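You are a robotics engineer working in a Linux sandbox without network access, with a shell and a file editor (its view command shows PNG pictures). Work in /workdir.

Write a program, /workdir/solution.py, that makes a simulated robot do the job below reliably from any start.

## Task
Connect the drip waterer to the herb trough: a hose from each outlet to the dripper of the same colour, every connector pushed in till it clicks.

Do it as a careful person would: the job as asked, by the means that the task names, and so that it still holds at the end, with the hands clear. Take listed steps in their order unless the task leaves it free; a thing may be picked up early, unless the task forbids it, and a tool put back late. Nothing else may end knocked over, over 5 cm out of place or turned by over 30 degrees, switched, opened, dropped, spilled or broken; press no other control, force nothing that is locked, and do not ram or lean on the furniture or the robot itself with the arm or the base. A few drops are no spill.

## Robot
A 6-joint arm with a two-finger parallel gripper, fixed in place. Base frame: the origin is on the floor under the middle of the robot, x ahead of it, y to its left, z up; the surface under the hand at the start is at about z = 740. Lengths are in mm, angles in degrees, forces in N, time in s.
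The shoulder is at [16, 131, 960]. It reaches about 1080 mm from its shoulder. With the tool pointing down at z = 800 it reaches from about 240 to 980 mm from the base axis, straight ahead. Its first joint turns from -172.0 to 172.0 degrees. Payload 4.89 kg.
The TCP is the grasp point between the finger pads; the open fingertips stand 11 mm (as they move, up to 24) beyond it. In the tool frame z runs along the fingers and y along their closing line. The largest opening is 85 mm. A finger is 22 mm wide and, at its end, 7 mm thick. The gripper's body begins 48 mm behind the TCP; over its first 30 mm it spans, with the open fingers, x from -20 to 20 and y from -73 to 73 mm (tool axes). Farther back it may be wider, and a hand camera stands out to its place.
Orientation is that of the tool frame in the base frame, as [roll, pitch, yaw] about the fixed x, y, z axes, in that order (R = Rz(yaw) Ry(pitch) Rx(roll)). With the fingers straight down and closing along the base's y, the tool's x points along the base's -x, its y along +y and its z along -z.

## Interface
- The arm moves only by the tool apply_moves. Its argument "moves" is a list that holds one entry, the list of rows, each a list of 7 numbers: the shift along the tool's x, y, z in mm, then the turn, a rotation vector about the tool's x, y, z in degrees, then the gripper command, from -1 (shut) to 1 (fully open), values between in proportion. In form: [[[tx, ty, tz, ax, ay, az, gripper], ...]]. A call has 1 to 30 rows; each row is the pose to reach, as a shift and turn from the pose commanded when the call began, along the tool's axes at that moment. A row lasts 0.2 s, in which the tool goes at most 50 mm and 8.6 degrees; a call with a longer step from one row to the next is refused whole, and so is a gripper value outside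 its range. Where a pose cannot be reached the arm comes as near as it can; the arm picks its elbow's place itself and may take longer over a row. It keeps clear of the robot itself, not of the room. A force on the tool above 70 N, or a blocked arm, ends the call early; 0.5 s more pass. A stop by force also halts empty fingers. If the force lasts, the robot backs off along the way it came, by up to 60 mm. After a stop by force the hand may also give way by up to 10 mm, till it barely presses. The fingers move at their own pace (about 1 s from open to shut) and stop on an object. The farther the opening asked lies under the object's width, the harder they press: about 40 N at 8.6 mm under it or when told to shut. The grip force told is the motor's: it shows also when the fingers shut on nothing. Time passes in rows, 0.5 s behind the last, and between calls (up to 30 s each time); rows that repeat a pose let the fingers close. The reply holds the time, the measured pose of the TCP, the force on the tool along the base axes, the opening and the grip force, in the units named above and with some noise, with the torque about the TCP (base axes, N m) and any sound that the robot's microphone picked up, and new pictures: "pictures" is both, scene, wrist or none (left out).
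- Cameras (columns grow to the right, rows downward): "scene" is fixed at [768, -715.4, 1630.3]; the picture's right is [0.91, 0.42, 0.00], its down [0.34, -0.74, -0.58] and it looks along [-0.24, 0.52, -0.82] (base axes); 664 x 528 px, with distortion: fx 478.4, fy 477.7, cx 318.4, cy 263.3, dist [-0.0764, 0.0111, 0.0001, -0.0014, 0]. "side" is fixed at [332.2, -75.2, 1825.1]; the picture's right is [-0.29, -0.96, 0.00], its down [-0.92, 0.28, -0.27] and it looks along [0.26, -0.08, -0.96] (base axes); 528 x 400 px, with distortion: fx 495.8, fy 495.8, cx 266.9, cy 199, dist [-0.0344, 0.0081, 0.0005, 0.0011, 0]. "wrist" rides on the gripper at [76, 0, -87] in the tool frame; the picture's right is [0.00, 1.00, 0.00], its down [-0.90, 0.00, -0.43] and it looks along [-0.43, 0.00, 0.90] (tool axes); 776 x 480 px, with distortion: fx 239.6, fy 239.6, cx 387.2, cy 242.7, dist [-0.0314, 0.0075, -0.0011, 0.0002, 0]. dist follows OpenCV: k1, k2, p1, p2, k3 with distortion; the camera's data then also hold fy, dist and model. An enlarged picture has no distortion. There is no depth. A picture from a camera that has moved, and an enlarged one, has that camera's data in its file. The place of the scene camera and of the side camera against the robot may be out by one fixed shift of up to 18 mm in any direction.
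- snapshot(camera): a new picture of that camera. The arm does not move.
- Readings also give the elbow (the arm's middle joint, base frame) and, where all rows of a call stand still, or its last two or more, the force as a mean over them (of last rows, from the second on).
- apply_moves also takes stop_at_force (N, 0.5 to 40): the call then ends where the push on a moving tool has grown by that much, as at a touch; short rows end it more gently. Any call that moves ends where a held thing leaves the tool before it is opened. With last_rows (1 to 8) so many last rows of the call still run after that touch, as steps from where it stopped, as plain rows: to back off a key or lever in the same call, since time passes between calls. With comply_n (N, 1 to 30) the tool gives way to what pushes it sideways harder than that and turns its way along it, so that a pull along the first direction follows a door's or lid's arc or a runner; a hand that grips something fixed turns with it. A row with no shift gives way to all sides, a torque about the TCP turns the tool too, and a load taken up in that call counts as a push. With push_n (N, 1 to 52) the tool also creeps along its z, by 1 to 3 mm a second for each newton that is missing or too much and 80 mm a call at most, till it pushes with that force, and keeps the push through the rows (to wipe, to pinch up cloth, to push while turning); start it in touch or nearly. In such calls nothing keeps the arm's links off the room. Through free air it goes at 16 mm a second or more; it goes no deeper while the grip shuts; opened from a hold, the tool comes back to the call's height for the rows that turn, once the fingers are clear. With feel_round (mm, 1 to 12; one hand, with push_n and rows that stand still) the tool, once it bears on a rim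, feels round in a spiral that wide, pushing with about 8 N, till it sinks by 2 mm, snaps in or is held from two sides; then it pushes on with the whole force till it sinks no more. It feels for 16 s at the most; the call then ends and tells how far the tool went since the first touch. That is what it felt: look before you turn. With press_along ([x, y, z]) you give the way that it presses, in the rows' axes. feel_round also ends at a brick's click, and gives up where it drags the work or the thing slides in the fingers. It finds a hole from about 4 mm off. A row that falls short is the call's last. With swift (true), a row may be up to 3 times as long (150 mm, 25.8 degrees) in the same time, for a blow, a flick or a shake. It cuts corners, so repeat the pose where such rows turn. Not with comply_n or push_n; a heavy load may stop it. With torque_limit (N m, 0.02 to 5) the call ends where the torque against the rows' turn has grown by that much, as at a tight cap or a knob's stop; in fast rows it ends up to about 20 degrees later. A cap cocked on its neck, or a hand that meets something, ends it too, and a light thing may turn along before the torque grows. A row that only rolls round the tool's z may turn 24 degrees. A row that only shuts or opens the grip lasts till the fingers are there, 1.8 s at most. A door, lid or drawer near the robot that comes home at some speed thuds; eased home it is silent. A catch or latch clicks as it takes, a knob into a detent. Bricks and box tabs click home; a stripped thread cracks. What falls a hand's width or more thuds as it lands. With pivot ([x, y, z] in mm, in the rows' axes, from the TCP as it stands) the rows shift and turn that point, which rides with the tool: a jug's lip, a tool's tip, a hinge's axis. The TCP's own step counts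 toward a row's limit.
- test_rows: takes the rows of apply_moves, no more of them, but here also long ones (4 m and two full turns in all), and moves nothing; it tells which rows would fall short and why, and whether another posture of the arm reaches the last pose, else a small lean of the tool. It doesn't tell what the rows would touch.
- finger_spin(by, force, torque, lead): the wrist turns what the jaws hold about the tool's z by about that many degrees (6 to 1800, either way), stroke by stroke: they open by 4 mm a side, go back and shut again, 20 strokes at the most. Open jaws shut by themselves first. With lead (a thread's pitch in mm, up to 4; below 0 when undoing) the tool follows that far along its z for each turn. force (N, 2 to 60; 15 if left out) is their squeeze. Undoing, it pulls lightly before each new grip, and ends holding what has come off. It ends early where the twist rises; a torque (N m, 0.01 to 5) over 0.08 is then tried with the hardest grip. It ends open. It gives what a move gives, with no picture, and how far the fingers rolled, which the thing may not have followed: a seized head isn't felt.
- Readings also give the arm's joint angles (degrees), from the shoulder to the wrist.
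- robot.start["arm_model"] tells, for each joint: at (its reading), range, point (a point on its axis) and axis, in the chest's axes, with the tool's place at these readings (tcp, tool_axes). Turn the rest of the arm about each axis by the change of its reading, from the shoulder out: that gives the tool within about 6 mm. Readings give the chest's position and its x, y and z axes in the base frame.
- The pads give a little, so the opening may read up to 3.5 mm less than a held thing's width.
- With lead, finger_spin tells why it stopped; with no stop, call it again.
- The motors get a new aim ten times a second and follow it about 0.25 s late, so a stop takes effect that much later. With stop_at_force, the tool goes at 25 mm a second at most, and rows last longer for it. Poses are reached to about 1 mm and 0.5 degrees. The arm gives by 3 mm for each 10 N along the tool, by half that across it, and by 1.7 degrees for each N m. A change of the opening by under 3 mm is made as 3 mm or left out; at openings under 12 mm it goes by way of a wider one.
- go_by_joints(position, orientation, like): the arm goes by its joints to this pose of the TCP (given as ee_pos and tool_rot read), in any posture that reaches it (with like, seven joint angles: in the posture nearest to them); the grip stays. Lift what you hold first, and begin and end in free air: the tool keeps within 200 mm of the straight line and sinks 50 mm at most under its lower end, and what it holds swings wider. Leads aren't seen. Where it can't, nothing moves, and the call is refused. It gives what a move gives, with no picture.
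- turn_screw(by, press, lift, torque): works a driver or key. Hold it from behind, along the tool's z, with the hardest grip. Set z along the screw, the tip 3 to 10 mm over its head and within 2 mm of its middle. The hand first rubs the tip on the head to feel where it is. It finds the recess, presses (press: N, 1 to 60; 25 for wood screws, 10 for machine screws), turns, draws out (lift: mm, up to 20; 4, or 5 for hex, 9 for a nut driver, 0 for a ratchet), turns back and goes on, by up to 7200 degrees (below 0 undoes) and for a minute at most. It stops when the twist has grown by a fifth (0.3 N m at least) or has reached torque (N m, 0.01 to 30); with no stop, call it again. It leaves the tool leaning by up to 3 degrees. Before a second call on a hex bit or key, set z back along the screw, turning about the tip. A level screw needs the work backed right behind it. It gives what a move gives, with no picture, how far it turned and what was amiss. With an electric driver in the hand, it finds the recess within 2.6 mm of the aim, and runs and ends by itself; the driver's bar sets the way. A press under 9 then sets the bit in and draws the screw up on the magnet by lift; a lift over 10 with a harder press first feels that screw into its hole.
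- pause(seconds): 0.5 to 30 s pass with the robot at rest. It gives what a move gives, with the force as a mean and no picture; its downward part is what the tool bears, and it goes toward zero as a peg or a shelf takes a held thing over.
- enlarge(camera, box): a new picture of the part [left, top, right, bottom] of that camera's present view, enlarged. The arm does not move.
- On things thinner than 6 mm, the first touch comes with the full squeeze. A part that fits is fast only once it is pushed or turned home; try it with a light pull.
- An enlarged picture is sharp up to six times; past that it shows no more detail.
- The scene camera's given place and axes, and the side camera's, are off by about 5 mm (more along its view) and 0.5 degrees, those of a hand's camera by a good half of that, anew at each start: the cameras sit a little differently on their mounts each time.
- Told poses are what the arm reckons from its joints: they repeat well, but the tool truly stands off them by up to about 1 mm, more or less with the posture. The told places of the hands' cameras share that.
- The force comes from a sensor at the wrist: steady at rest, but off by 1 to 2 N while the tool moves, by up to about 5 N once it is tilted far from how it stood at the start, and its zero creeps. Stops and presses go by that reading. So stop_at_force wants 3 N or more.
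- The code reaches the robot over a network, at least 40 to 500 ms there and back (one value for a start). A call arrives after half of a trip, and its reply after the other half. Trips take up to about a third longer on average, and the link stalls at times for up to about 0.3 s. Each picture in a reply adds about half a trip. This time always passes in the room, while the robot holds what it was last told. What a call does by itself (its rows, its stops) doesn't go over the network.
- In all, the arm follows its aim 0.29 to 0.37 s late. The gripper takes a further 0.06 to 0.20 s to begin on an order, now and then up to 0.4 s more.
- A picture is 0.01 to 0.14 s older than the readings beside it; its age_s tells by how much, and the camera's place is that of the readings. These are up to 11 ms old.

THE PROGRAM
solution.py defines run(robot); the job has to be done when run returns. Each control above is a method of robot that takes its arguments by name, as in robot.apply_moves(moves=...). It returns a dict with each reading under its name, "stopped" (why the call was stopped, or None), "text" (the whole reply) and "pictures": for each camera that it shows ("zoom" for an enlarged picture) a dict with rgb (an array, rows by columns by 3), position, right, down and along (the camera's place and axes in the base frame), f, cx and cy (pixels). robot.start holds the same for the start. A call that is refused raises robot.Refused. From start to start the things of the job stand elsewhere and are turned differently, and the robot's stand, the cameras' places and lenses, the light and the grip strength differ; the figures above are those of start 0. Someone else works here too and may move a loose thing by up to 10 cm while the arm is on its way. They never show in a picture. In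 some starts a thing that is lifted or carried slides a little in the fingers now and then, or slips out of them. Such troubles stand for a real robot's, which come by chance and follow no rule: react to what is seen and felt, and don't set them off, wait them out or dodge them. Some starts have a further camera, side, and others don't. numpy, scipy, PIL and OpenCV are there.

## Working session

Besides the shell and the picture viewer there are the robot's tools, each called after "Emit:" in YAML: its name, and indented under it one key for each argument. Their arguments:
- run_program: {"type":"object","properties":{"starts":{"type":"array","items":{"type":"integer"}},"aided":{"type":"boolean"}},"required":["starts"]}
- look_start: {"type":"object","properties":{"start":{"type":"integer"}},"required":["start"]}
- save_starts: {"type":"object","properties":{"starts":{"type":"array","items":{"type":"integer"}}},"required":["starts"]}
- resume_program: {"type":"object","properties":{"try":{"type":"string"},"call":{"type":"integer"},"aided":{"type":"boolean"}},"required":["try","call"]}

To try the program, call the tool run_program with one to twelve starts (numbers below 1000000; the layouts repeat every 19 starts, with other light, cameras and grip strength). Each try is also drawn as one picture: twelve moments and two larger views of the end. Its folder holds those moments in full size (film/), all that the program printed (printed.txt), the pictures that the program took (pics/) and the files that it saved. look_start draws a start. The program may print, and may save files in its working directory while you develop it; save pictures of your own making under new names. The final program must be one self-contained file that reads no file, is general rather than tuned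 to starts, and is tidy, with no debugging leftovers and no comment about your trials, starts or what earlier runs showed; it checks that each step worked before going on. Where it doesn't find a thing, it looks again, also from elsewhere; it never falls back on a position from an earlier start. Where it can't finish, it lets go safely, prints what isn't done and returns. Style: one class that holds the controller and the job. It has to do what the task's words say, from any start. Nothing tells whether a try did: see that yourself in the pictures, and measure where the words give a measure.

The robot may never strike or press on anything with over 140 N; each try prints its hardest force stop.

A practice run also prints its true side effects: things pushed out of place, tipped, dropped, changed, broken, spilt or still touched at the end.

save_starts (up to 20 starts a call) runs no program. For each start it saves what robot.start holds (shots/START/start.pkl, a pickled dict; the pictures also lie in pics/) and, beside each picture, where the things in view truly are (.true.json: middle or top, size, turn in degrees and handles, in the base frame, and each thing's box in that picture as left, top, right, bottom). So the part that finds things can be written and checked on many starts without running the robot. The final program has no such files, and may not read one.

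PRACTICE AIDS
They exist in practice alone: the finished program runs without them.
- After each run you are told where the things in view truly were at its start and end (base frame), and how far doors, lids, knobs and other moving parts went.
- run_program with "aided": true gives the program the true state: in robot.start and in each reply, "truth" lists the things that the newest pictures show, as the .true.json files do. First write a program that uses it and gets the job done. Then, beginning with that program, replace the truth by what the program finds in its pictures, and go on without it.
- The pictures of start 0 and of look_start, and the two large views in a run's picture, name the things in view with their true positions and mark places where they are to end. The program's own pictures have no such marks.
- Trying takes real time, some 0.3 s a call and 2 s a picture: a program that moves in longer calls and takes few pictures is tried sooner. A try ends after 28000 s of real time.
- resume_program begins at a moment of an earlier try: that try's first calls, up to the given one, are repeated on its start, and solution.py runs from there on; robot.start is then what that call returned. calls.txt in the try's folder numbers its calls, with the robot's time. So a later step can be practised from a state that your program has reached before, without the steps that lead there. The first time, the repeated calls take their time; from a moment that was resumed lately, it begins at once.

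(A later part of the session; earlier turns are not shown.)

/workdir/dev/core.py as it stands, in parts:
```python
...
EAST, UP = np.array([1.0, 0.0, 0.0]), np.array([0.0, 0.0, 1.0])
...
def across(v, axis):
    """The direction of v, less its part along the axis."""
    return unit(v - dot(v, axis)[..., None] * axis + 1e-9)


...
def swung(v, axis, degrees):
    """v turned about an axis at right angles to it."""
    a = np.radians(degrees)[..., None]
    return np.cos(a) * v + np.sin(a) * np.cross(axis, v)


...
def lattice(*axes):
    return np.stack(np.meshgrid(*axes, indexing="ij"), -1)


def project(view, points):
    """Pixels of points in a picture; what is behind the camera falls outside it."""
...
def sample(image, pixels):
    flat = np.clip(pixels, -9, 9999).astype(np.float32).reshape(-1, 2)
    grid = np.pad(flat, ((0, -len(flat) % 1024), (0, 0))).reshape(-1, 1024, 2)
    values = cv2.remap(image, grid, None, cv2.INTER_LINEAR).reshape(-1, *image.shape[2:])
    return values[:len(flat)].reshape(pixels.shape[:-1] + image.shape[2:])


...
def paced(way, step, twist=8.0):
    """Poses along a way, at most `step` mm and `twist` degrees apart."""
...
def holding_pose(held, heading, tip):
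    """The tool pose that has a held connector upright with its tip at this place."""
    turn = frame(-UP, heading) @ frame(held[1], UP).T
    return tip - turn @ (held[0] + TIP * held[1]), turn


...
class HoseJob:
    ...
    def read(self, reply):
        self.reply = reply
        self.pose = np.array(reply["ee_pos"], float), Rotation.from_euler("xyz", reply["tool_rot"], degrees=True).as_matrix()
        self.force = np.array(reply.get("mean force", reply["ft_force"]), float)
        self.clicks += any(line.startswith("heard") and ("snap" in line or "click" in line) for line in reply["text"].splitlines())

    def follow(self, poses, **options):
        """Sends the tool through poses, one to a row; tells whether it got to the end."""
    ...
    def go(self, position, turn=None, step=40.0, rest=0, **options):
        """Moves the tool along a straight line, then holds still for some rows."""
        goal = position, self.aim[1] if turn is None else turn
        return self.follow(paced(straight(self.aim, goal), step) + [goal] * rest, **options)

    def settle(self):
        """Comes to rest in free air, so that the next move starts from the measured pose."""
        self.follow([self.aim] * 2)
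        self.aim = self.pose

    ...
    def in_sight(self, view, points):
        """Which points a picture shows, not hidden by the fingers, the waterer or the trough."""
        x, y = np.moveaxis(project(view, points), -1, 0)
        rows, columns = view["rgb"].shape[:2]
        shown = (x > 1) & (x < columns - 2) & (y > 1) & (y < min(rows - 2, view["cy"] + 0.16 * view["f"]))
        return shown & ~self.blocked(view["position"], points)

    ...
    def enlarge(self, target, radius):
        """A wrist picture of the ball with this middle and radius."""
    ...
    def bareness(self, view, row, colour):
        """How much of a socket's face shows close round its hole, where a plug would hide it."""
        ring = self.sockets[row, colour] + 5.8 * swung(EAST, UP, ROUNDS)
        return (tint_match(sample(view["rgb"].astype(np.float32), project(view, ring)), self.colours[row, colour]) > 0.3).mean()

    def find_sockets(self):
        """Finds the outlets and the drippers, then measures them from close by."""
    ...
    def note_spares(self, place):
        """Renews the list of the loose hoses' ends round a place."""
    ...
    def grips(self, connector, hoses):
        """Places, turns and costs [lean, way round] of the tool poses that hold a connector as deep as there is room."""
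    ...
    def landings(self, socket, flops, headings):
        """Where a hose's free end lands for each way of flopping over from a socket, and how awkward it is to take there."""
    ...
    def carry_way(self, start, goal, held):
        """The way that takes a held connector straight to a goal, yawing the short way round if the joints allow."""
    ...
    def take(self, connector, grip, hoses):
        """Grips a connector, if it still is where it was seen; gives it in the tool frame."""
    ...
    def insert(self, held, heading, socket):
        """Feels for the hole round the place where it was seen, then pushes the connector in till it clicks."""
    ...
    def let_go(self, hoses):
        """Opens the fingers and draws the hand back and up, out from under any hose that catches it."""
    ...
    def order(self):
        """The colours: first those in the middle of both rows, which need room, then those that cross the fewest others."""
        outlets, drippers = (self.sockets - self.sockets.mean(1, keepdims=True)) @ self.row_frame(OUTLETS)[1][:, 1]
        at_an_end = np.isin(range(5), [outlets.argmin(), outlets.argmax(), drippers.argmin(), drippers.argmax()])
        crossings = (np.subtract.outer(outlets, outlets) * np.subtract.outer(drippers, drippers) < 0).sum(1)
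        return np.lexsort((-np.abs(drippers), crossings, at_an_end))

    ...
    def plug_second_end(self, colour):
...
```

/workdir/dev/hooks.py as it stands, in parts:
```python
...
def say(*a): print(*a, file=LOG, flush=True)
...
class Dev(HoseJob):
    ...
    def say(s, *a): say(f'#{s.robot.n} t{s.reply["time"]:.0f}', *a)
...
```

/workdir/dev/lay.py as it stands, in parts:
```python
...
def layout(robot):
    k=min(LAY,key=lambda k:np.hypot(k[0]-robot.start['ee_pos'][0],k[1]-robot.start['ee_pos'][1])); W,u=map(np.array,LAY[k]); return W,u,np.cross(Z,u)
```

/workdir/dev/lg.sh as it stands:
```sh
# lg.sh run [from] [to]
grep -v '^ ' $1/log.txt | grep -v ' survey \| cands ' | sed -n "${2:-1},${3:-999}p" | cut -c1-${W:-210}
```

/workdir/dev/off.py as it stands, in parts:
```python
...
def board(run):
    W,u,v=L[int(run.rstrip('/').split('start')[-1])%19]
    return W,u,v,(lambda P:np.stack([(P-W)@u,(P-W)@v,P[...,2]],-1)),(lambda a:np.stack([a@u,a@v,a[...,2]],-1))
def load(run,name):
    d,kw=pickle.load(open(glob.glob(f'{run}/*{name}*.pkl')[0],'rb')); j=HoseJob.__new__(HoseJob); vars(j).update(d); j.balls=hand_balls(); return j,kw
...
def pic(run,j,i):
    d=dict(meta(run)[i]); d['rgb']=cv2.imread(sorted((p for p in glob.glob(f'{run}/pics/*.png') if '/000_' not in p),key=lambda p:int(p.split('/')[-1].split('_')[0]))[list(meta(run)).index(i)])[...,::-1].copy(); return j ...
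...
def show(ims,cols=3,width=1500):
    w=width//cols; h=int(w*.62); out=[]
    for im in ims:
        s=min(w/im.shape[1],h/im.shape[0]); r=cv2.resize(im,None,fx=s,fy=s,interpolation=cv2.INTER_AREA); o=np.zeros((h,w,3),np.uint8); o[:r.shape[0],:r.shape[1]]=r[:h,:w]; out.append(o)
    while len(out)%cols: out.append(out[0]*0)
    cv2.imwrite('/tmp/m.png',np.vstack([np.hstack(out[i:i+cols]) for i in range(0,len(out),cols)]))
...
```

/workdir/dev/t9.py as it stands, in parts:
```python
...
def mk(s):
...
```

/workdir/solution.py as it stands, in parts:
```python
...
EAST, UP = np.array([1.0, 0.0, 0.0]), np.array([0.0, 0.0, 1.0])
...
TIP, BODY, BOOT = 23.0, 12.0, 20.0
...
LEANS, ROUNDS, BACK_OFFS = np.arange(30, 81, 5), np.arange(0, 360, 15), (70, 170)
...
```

```bash
cd /workdir; cat > dev/t12.py <<'E'
exec(open('/workdir/dev/t9.py').read().split("if __name__")[0])
np.set_printoptions(precision=0,linewidth=250)
for s in map(int,sys.argv[1:]):
    j,W,u,v,P=mk(s); hd=lambda a:np.degrees(np.arctan2(a@v,a@u))
    for row in (1,0):
        S=j.sockets[row,1]; seats=j.grips((S+BODY*UP,-UP),[]); h=hd(seats[1][0,:,:,2]); o=np.argsort(h); o=o[np.abs(h[o])<125]
        print('L',s,'OD'[row],'h   ',h[o])
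        for l in (0,2,4): print('  lean',LEANS[l],seats[2][l,o])
        for side in (1,-1): print('  land',side,j.landings(S,side*seats[1][0,:,:,1],across(seats[1][0,:,:,2],UP))[1][o])
E
python3 dev/t12.py 0 3 2
```

```text
L 0 D h    [-122. -107.  -92.  -77.  -62.  -47.  -32.  -17.   -2.   13.   28.   43.   58.   73.   88.  103.  118.]
  lean 30 [inf inf inf inf inf 18.  9.  6.  2.  5.  9. 15. inf inf inf inf inf]
  lean 40 [inf inf inf inf inf 15.  7.  4.  2.  3.  7. 13. inf inf inf inf inf]
  lean 50 [inf inf inf inf inf 15.  7.  5.  5.  5.  7. 12. inf inf inf inf inf]
  land 1 [100. 100. 100. 100. 100. 100. 100. 100. 100. 100. 100. 100. 100. 100. 100.  75.  68.]
  land -1 [100.  71.  83.  46.  57.  65.  83. 100. 100. 100. 100. 100. 100. 100. 100. 100. 100.]
L 0 O h    [-122. -107.  -92.  -77.  -62.  -47.  -32.  -17.   -2.   13.   28.   43.   58.   73.   88.  103.  118.]
  lean 30 [2. 2. 2. 2. 2. 2. 2. 2. 2. 2. 2. 2. 2. 2. 2. 2. 2.]
  lean 40 [2. 2. 2. 2. 2. 2. 2. 2. 2. 2. 2. 2. 2. 2. 2. 2. 2.]
  lean 50 [ 5.  5.  5.  5.  5.  5. inf inf  5.  5.  5.  5.  5.  5.  5.  5. inf]
  land 1 [100. 100.  79.  81.  88. 100.  83.  79.  77.  67.  89. 106. 104.  92.  77.  51.  54.]
  land -1 [ 70.  55.  53.  86.  91. 102. 112. 104. 100. 100. 100. 100. 100.  83.  79.  81. 100.]
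L 3 D h    [-122. -107.  -92.  -77.  -62.  -47.  -32.  -17.   -2.   13.   28.   43.   58.   73.   88.  103.  118.]
  lean 30 [inf inf inf inf inf 18.  9.  6.  2.  5.  9. 15. inf inf inf inf inf]
  lean 40 [inf inf inf inf inf 15.  7.  4.  2.  3.  6. 13. inf inf inf inf inf]
  lean 50 [inf inf inf inf inf 16.  7.  5.  5.  5.  7. 12. inf inf inf inf inf]
  land 1 [100. 100. 100. 100. 100. 100. 100. 100. 100. 100. 100. 100. 100.  88.  88.  71.  49.]
  land -1 [ 88.  58.  65.  42.  57.  65.  83. 100. 100. 100. 100. 100. 100. 100. 100. 100. 100.]
L 3 O h    [-122. -107.  -92.  -77.  -62.  -47.  -32.  -17.   -2.   13.   28.   43.   58.   73.   88.  103.  118.]
  lean 30 [2. 2. 2. 2. 2. 2. 2. 2. 2. 2. 2. 2. 2. 2. 2. 2. 2.]
  lean 40 [2. 2. 2. 2. 2. 2. 2. 2. 2. 2. 2. 2. 2. 2. 2. 2. 2.]
  lean 50 [ 5.  5.  5.  5.  5.  5.  5.  5.  5. inf  5.  5.  5.  5.  5.  5.  5.]
  land 1 [100. 100.  79.  81.  88. 100.  83.  79.  77.  67.  90.  96. 103.  88.  64.  61.  78.]
  land -1 [ 67.  65.  90.  91. 105. 121. 112. 104. 100. 100. 100. 100. 100.  83.  79.  81. 100.]
L 2 D h    [-116. -101.  -86.  -71.  -56.  -41.  -26.  -11.    4.   19.   34.   49.   64.   79.   94.  109.  124.]
  lean 30 [inf inf inf inf inf 13.  8.  4.  2.  6. 10. 21. inf inf inf inf inf]
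  lean 40 [inf inf inf inf inf 11.  6.  2.  2.  4.  7. 17. inf inf inf inf inf]
  lean 50 [inf inf inf inf inf 11.  6.  5.  5.  5.  8. 18. inf inf inf inf inf]
  land 1 [100. 100. 100. 100. 100. 100. 100. 100. 100. 100. 100. 100. 100.  88.  88.  75.  62.]
  land -1 [ 88.  88.  65.  49.  57.  79.  88. 100. 100. 100. 100. 100. 100. 100. 100. 100. 100.]
L 2 O h    [-116. -101.  -86.  -71.  -56.  -41.  -26.  -11.    4.   19.   34.   49.   64.   79.   94.  109.  124.]
  lean 30 [2. 2. 2. 2. 2. 2. 2. 2. 2. 2. 2. 2. 2. 2. 2. 2. 4.]
  lean 40 [ 2.  2.  2.  2.  2.  2.  2.  2.  2.  2.  2.  2.  2.  2.  2.  4. inf]
  lean 50 [ 5.  5.  5.  5.  5.  5.  5.  5.  5.  5.  5.  5.  5.  5.  5. inf inf]
  land 1 [100.  81.  79.  83. 100. 100.  78.  78.  77.  83.  91.  86.  86.  86.  49.  48.  64.]
  land -1 [ 53.  48.  58.  85. 102. 118. 109. 102. 100. 100. 100. 100. 100.  80.  79.  88. 100.]
```

```bash
cd /workdir; cat > /tmp/p.py <<'E'
exec(open('/workdir/dev/off.py').read())
run='runs/010_start3'; j,kw=load(run,'0053_survey'); W,u,v,bo,bd=board(run); ims=[]
for i in (12,16,28):
    V=pic(run,j,i); im=V['rgb'][...,::-1].copy()
    for S in j.sockets[1]:
        for z in (60,):
            for p in project(V,S+47*u+z*Z+28*swung(EAST,UP,np.arange(0,360,10))): cv2.circle(im,tuple(np.int32(p)),1,(255,0,255),-1)
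    ims.append(im)
show(ims,3,1800)
E
python3 /tmp/p.py
```

```text
(no output)
```

View /tmp/m.png

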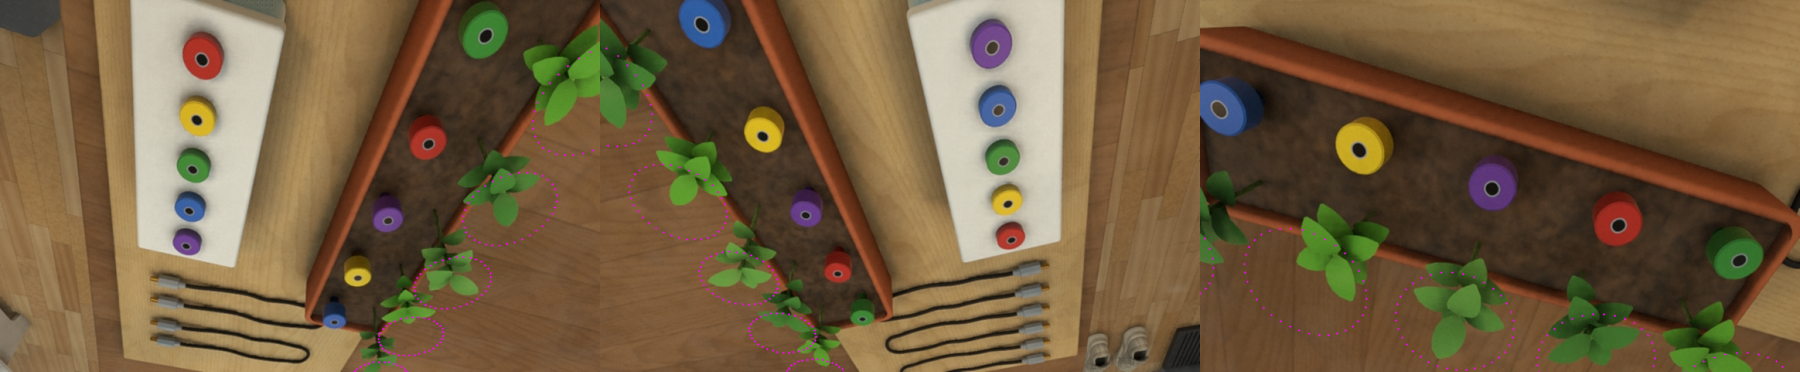

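```bash
cd /workdir; cat > /tmp/p.py <<'E'
exec(open('/workdir/dev/off.py').read())
for run in ('runs/010_start3','runs/010_start0','runs/010_start13'):
  j,kw=load(run,'0053_survey'); W,u,v,bo,bd=board(run)
  Vs=[pic(run,j,i) for i in (4,8,12,16,28)]
  g=lattice(np.arange(165,250,2),np.arange(-180,181,2),np.arange(840,905,2)).reshape(-1,3); P=W*[1,1,0]+g[:,:1]*u+g[:,1:2]*v+g[:,2:]*Z
  n=0;ok=0
  for V in Vs:
    c=V['rgb'].astype(np.float32); m=((c[...,1]>c[...,0]*1.08)&(c[...,1]>c[...,2]*1.3)).astype(np.float32); s=j.in_sight(V,P); n=n+s; ok=ok+s*(sample(m,project(V,P))>.5)
  h=g[(ok==n)&(n>=4)]
  print(run,[(int(z),int(h[h[:,2]==z,0].min()),int((h[:,2]==z).sum())) for z in range(850,905,6) if (h[:,2]==z).any()])
E
python3 /tmp/p.py
```

```text
runs/010_start3 [(850, 187, 688), (856, 189, 748), (862, 187, 807), (868, 187, 735), (874, 187, 610), (880, 185, 493), (886, 183, 376), (892, 189, 234), (898, 177, 109), (904, 183, 21)]
runs/010_start0 [(850, 185, 660), (856, 189, 686), (862, 185, 750), (868, 185, 702), (874, 185, 533), (880, 183, 411), (886, 181, 307), (892, 187, 210), (898, 179, 76), (904, 183, 10)]
runs/010_start13 [(850, 187, 633), (856, 187, 664), (862, 187, 673), (868, 187, 582), (874, 187, 477), (880, 185, 397), (886, 183, 279), (892, 185, 168), (898, 183, 78), (904, 183, 15)]
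```

```bash
cd /workdir; sed -i 's/^PLANT_OFFSET, PLANT_RADIUS, PLANT_HEIGHT = .*/PLANT_OFFSET, PLANT_RADIUS, PLANT_HEIGHT = 47.0, 22.0, 52.0/' dev/core.py; python3 dev/t12.py 0 | head -6; cat > dev/t10.py <<'E'
exec(open('/workdir/dev/t9.py').read().split("if __name__")[0])
j,W,u,v,P=mk(int(sys.argv[1])); hd=lambda a:int(round(np.degrees(np.arctan2(a@v,a@u))))
for tilt in (12,20):
  print('tilt',tilt)
  for b in (-150,-130,-110,-90):
    out=f'v{b:5d} '
    for a in (76,88,100,112,120,128):
        B=P(a,b,774); d=across(j.sockets[1,1]-B,Z); ax=-Z*np.cos(np.radians(tilt))+d*np.sin(np.radians(tilt))
        p,t,c=j.grips((B,ax),[]); l,r=np.unravel_index(c.argmin(),c.shape)
        out+=f'| u{a} '+(f'c{c.min():3.0f} l{LEANS[l]} g{hd(t[l,r][:,2]):4d} n{np.isfinite(c).sum():2d}' if np.isfinite(c.min()) else ' '*18)
    print(out)
E
python3 dev/t10.py 0
```

```text
L 0 D h    [-122. -107.  -92.  -77.  -62.  -47.  -32.  -17.   -2.   13.   28.   43.   58.   73.   88.  103.  118.]
  lean 30 [inf inf inf inf  5.  3.  2.  2.  2.  2.  2.  3.  5. inf inf inf inf]
  lean 40 [inf inf inf inf  5.  3.  2.  2.  2.  2.  2.  2.  4. inf inf inf inf]
  lean 50 [inf inf inf inf  7.  5.  5.  5.  5.  5.  5.  5.  7. inf inf inf inf]
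  land 1 [100. 100. 100. 100. 100. 100. 100. 100. 100. 100. 100. 100. 100.  88. 100.  71.  68.]
  land -1 [100.  71.  71.  45.  57.  65.  83. 100. 100. 100. 100. 100. 100. 100. 100. 100. 100.]
tilt 12
v -150 | u76 c  1 l35 g  79 n27| u88 c  1 l35 g  83 n28| u100 c  1 l35 g  76 n24| u112 c  1 l35 g  35 n17| u120 c  1 l35 g  15 n14| u128 c  9 l35 g   7 n 8
v -130 | u76 c  1 l35 g  83 n22| u88 c  1 l35 g  87 n23| u100 c  1 l35 g  68 n18| u112 c  1 l35 g  39 n 8| u120 c  3 l30 g  10 n 3| u128 c  5 l35 g  14 n 3
v -110 | u76 c  1 l35 g 128 n 8| u88 c  1 l35 g  77 n11| u100 c  1 l35 g  69 n10| u112 c  2 l35 g  51 n 3| u120                   | u128 c 12 l30 g  17 n 1
v  -90 | u76 c 22 l30 g 128 n 1| u88 c  3 l35 g  89 n 2| u100 c 11 l30 g  64 n 1| u112                   | u120                   | u128                   
tilt 20
v -150 | u76 c  1 l35 g  75 n28| u88 c  1 l35 g  69 n25| u100 c  1 l35 g  74 n18| u112 c  1 l35 g  38 n14| u120 c  1 l35 g  10 n11| u128 c  9 l40 g  12 n 7
v -130 | u76 c  1 l35 g 124 n18| u88 c  1 l35 g  71 n17| u100 c  1 l35 g  66 n12| u112 c  1 l35 g  40 n 5| u120 c  3 l30 g  17 n 5| u128 c  7 l35 g  19 n 2
v -110 | u76 c  1 l35 g 114 n 8| u88 c  1 l35 g 118 n14| u100 c  1 l35 g  65 n 8| u112 c  7 l35 g  60 n 1| u120                   | u128                   
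v  -90 | u76 c  3 l30 g 109 n 9| u88 c  1 l35 g 104 n 6| u100 c  3 l35 g  71 n 5| u112                   | u120                   | u128                   
```

```bash
cd /workdir; cat > dev/x4.py <<'E'
def run(robot):
    j = Dev(robot); j.find_sockets(); W, u, v = layout(robot)
    j.note_spares(W + 295 * v + 7 * Z)
    colour = j.order()[0]; S = j.sockets[1, colour]
    con, hose = min(j.spares, key=lambda s: abs(j.bo(s[0][0])[1] - 244))
    g = j.grips(con, [hose[6:]]); l, r = np.unravel_index(g[2].argmin(), g[2].shape); grip = g[0][l, r], g[1][l, r]
    held = j.take(con, grip, [hose[6:]])
    def B(tag):
        j.settle(); rep = j.robot.snapshot(camera='scene'); A = j.pose[0] + j.pose[1] @ held[0]
        ts = [t for t in rep['truth'] if t['name'] == 'hose connector' and np.linalg.norm(t['centre'] - A) > 15 and min(np.linalg.norm(t['centre'] - s[0][0]) for s in j.spares) > 4]
        ts = sorted(ts, key=lambda t: np.linalg.norm((t['centre'] - A)[:2]))[:1]; h = across(j.pose[1][:, 2], Z); f = -np.cross(Z, h)
        j.say(tag, j.bo(A), [(j.bo(np.array(t['centre'])), 'f,g', np.round([(t['centre'] - A) @ f, (t['centre'] - A) @ h]), t['tilt']) for t in ts])
    j.go(j.aim[0] + 90 * Z, step=15); B('lift')
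    here = con[0] * [1, 1, 0]
    for z in (850, 900, 950, 1000, 1050):
        j.go(*holding_pose(held, u, here + z * Z), step=15); B('up')
    h = swung(u, Z, -60)
    j.follow(paced(j.carry_way(j.aim, holding_pose(held, h, S * [1, 1, 0] + 1050 * Z), held), 20, 5)); B('over')
    for z in (1000, 950, 900, 858):
        j.go(*holding_pose(held, h, S * [1, 1, 0] + z * Z), step=10); B('down')
    view = j.enlarge(S, 30); j.say('bare', j.bareness(view, 1, colour))
    j.insert(held, h, S); j.filled[1, colour] = True; j.let_go([])
    j.hoses[colour] = S + np.outer([0, 90], -np.cross(Z, h))
    try: j.plug_second_end(colour)
    except Trouble as t: j.say('TROUBLE', t)
E
cat dev/core.py dev/hooks.py dev/lay.py dev/x4.py > solution.py
```

```text
(no output)
```

Emit:
run_program:
  starts: [6,11]
  aided: true

```text
start 6: the program ran to its end; ended at 345 s after 216 calls; force stops 0; side effects: none; picture: runs/011_start6/film.png
truly, at the start (base frame, mm): drip hose middle [611.0, 348.0, 754.0]; hose connector middle [492.0, 362.0, 757.0], turned -87.0 degrees; hose connector middle [494.0, 322.0, 757.0], turned -88.0 degrees; drip hose middle [614.0, 268.0, 754.0]; hose connector middle [495.0, 282.0, 757.0], turned -87.0 degrees; hose connector middle [497.0, 242.0, 757.0], turned -88.0 degrees; drip hose middle [618.0, 188.0, 754.0]; hose connector middle [499.0, 203.0, 757.0], turned -87.0 degrees; hose connector middle [501.0, 163.0, 757.0], turned -88.0 degrees; drip hose middle [638.0, -277.0, 754.0]; hose connector middle [519.0, -262.0, 757.0], turned -87.0 degrees; hose connector middle [521.0, -302.0, 757.0], turned -88.0 degrees; drip hose middle [642.0, -367.0, 754.0]; hose connector middle [523.0, -352.0, 757.0], turned -87.0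 degrees; hose connector middle [525.0, -392.0, 757.0], turned -88.0 degrees; drip waterer middle [539.0, -41.0, 792.0], turned -88.0 degrees
truly, at the end (base frame, mm): drip hose middle [611.0, 348.0, 754.0]; hose connector middle [492.0, 362.0, 757.0], turned -87.0 degrees; hose connector middle [494.0, 322.0, 757.0], turned -87.0 degrees; drip hose middle [614.0, 268.0, 754.0]; hose connector middle [495.0, 282.0, 757.0], turned -87.0 degrees; hose connector middle [497.0, 242.0, 757.0], turned -88.0 degrees; drip hose middle [610.0, -70.0, 950.0]; hose connector middle [703.0, -103.0, 847.0], turned -147.0 degrees; hose connector middle [537.0, -1.0, 845.0], turned -138.0 degrees; drip hose middle [638.0, -277.0, 754.0]; hose connector middle [519.0, -262.0, 757.0], turned -87.0 degrees; hose connector middle [521.0, -302.0, 757.0], turned -88.0 degrees; drip hose middle [642.0, -367.0, 754.0]; hose connector middle [523.0, -352.0, 757.0], turned -87.0 degrees; hose connector middle [525.0, -392.0, 757.0], turned -88.0 degrees

start 11: the program ran to its end; ended at 411 s after 215 calls; force stops 0; side effects: none; picture: runs/011_start11/film.png
truly, at the start (base frame, mm): drip hose middle [806.0, 242.0, 754.0]; hose connector middle [688.0, 266.0, 757.0], turned -92.0 degrees; hose connector middle [687.0, 226.0, 757.0], turned -92.0 degrees; drip hose middle [803.0, 162.0, 754.0]; hose connector middle [685.0, 186.0, 757.0], turned -92.0 degrees; hose connector middle [684.0, 146.0, 757.0], turned -92.0 degrees; drip hose middle [800.0, 82.0, 754.0]; hose connector middle [683.0, 106.0, 757.0], turned -92.0 degrees; hose connector middle [681.0, 66.0, 757.0], turned -92.0 degrees; drip hose middle [783.0, -383.0, 754.0]; hose connector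 middle [666.0, -358.0, 757.0], turned -92.0 degrees; hose connector middle [664.0, -398.0, 757.0], turned -92.0 degrees; drip hose middle [780.0, -472.0, 754.0]; hose connector middle [663.0, -448.0, 757.0], turned -92.0 degrees; hose connector middle [661.0, -488.0, 757.0], turned -92.0 degrees; drip waterer middle [703.0, -139.0, 792.0], turned -92.0 degrees
truly, at the end (base frame, mm): drip hose middle [806.0, 242.0, 754.0]; hose connector middle [688.0, 266.0, 757.0], turned -92.0 degrees; hose connector middle [687.0, 226.0, 757.0], turned -92.0 degrees; drip hose middle [803.0, 162.0, 754.0]; hose connector middle [686.0, 186.0, 757.0], turned -92.0 degrees; hose connector middle [684.0, 146.0, 757.0], turned -92.0 degrees; drip hose middle [770.0, -180.0, 948.0]; hose connector middle [862.0, -215.0, 847.0], turned -152.0 degrees; hose connector middle [704.0, -100.0, 845.0], turned -141.0 degrees; drip hose middle [783.0, -383.0, 754.0]; hose connector middle [666.0, -358.0, 757.0], turned -92.0 degrees; hose connector middle [664.0, -398.0, 757.0], turned -92.0 degrees; drip hose middle [780.0, -472.0, 754.0]; hose connector middle [663.0, -448.0, 757.0], turned -92.0 degrees; hose connector middle [661.0, -488.0, 757.0], turned -92.0 degrees; drip waterer middle [703.0, -140.0, 792.0], turned -92.0 degrees
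```

```bash
cd /workdir; for s in 6 11; do W=190 sh dev/lg.sh runs/011_start$s; grep -c '' runs/011_start$s/log.txt; grep 'stopped\|heard\|reach' runs/011_start$s/log.txt | cut -c1-200; done
```

```text
#53 t64 spares [(-28, 205, 759, 408), (-28, 245, 759, 408), (-28, 365, 759, 408), (-28, 285, 759, 408), (-28, 325, 759, 408), (-28, 405, 759, 408)]
#63 t98 held [-2.3  0.  23.7] lean 35.6 dtip [ 0.5 -0.1 -0.4] met 0.91 err [1. 0. 2.] tilt 90
#66 t102 lift [-28 245 849] [(array([-43, 201, 757]), 'f,g', array([-44.,  16.]), 90)]
#69 t106 up [-28 245 873] [(array([  3, 196, 770]), 'f,g', array([49., 32.]), 25)]
#72 t109 up [-29 244 923] [(array([-13, 177, 771]), 'f,g', array([68., 15.]), 17)]
#75 t112 up [-28 245 973] [(array([-19, 174, 808]), 'f,g', array([72., 10.]), 15)]
#78 t114 up [ -28  246 1023] [(array([-20, 175, 848]), 'f,g', array([71.,  8.]), 15)]
#81 t117 up [ -29  245 1073] [(array([-22, 175, 892]), 'f,g', array([70.,  8.]), 16)]
#84 t123 over [ 162  -70 1072] [(array([ 94, -88, 890]), 'f,g', array([ 68., -18.]), 17)]
#87 t126 down [ 161  -70 1023] [(array([ 104, -103,  841]), 'f,g', array([65.,  1.]), 17)]
#90 t129 down [160 -70 973] [(array([ 104, -103,  841]), 'f,g', array([65., -1.]), 17)]
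#93 t132 down [161 -70 922] [(array([ 105, -103,  771]), 'f,g', array([64.,  1.]), 21)]
#96 t135 down [161 -70 881] [(array([ 105, -103,  771]), 'f,g', array([65.,  1.]), 22)]
#97 t135 bare 1.0
#98 t135 held [-4.4  0.3 25.8] lean 34.1 dtip [-2.6  0.5  2.5] met 0.91 err [ 1. -1.  0.] tilt 2
#109 t150 CLICK after 12 calls
#160 t229 trace 402 [[160, -70, 876], [136, -91, 930], [89, -123, 963], [41, -155, 972], [54, -144, 911], [81, -125, 854], [99, -108, 793]]
#160 t229 B [ 105 -103  774] tilt 22 dir 34 err [ 1. -0.  1.] tilt 21
#160 t229 PLAN2 [  0  39 836] lean 35 g 65 h 87 cost 26
#170 t266 held [ 2.5 -0.4 20.1] lean 35.3 dtip [ 1.2 -0.9 -1.4] met 0.82 err [ 0. -2.  1.] tilt 22
#176 t282 held [ 2.6  0.  20. ] lean 35.4 dtip [ 0.1  0.5 -0.2] met 0.82 err [ 1. -1.  2.] tilt 1
#185 t295 CLICK after 10 calls
#216 t345 inspect [[0, 1, 0, 0, 0], [0, 1, 0, 0, 0]] [0 1 0 0 0] {1: (408, [59, -55, 1026])}
185
   #109 t150.5 p [693.8 -89.2 867.1] F [-0.88, -2.68, 13.95] w 13.9 q [-11  30   0 112 168 115  40] ['heard: snap']
   #185 t295.3 p [537.9 -11.7 865.4] F [0.99, -1.6, 10.79] w 13.9 q [ -33   15    0  119  113   61 -127] ['heard: snap']
#54 t89 spares [(-29, 245, 759, 408), (-29, 205, 759, 408), (-29, 325, 758, 408), (-29, 365, 758, 408), (-29, 285, 758, 408), (-29, 405, 759, 408)]
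#64 t124 held [ 0.1  0.1 24.3] lean 49.7 dtip [ 0.1 -0.5 -0.4] met 0.95 err [-1. -0.  2.] tilt 90
#67 t129 lift [-28 245 849] [(array([-42, 201, 757]), 'f,g', array([-44.,  14.]), 90)]
#70 t134 up [-30 245 872] [(array([  9, 199, 770]), 'f,g', array([46., 38.]), 25)]
#73 t138 up [-29 245 924] [(array([ -5, 176, 771]), 'f,g', array([69., 23.]), 16)]
#76 t141 up [-29 244 973] [(array([-10, 173, 807]), 'f,g', array([71., 19.]), 15)]
#79 t145 up [ -29  245 1023] [(array([-10, 174, 847]), 'f,g', array([71., 19.]), 15)]
#82 t148 up [ -30  244 1073] [(array([-12, 175, 892]), 'f,g', array([69., 17.]), 16)]
#85 t155 over [ 160  -70 1074] [(array([ 106, -112,  891]), 'f,g', array([68.,  9.]), 17)]
#88 t158 down [ 161  -70 1023] [(array([ 110, -116,  840]), 'f,g', array([66., 14.]), 17)]
#91 t162 down [160 -70 973] [(array([ 110, -116,  840]), 'f,g', array([66., 15.]), 17)]
#94 t166 down [160 -70 923] [(array([ 113, -115,  771]), 'f,g', array([63., 15.]), 21)]
#97 t170 down [160 -70 881] [(array([ 112, -116,  771]), 'f,g', array([64., 16.]), 22)]
#98 t170 bare 1.0
#99 t170 held [-2.3 -0.5 23.6] lean 50.6 dtip [-2.1 -0.3 -0.9] met 0.86 err [-1.  1.  2.] tilt 1
#109 t188 CLICK after 11 calls
#159 t276 trace 402 [[160, -70, 876], [142, -100, 928], [104, -140, 963], [61, -181, 972], [69, -165, 912], [91, -142, 855], [106, -121, 794]]
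#159 t276 B [ 112 -116  774] tilt 20 dir 45 err [-1.  0.  1.] tilt 21
#159 t276 PLAN2 [ -1  40 836] lean 35 g 45 h 47 cost 25
#169 t316 held [ 1.4  0.2 22. ] lean 36.0 dtip [0.3 0.5 0.2] met 0.64 err [-1.  0.  1.] tilt 21
#175 t334 held [ 1.3  0.6 22.8] lean 35.0 dtip [-0.4  0.5  1. ] met 0.73 err [0. 1. 1.] tilt 2
#184 t350 CLICK after 10 calls
#215 t410 inspect [[0, 1, 0, 0, 0], [0, 1, 0, 0, 0]] [0 1 0 0 0] {1: (408, [52, -64, 1023])}
184
   #109 t187.8 p [ 852.  -197.2  862.4] F [-0.54, 2.64, 12.41] w 14.0 q [-14  52   0  83 174 126  35] ['heard: snap']
   #184 t349.8 p [ 695.8 -108.2  866.3] F [-0.7, 1.14, 11.03] w 14.0 q [-35  27   0 110 145  55 -76] ['heard: snap']
```

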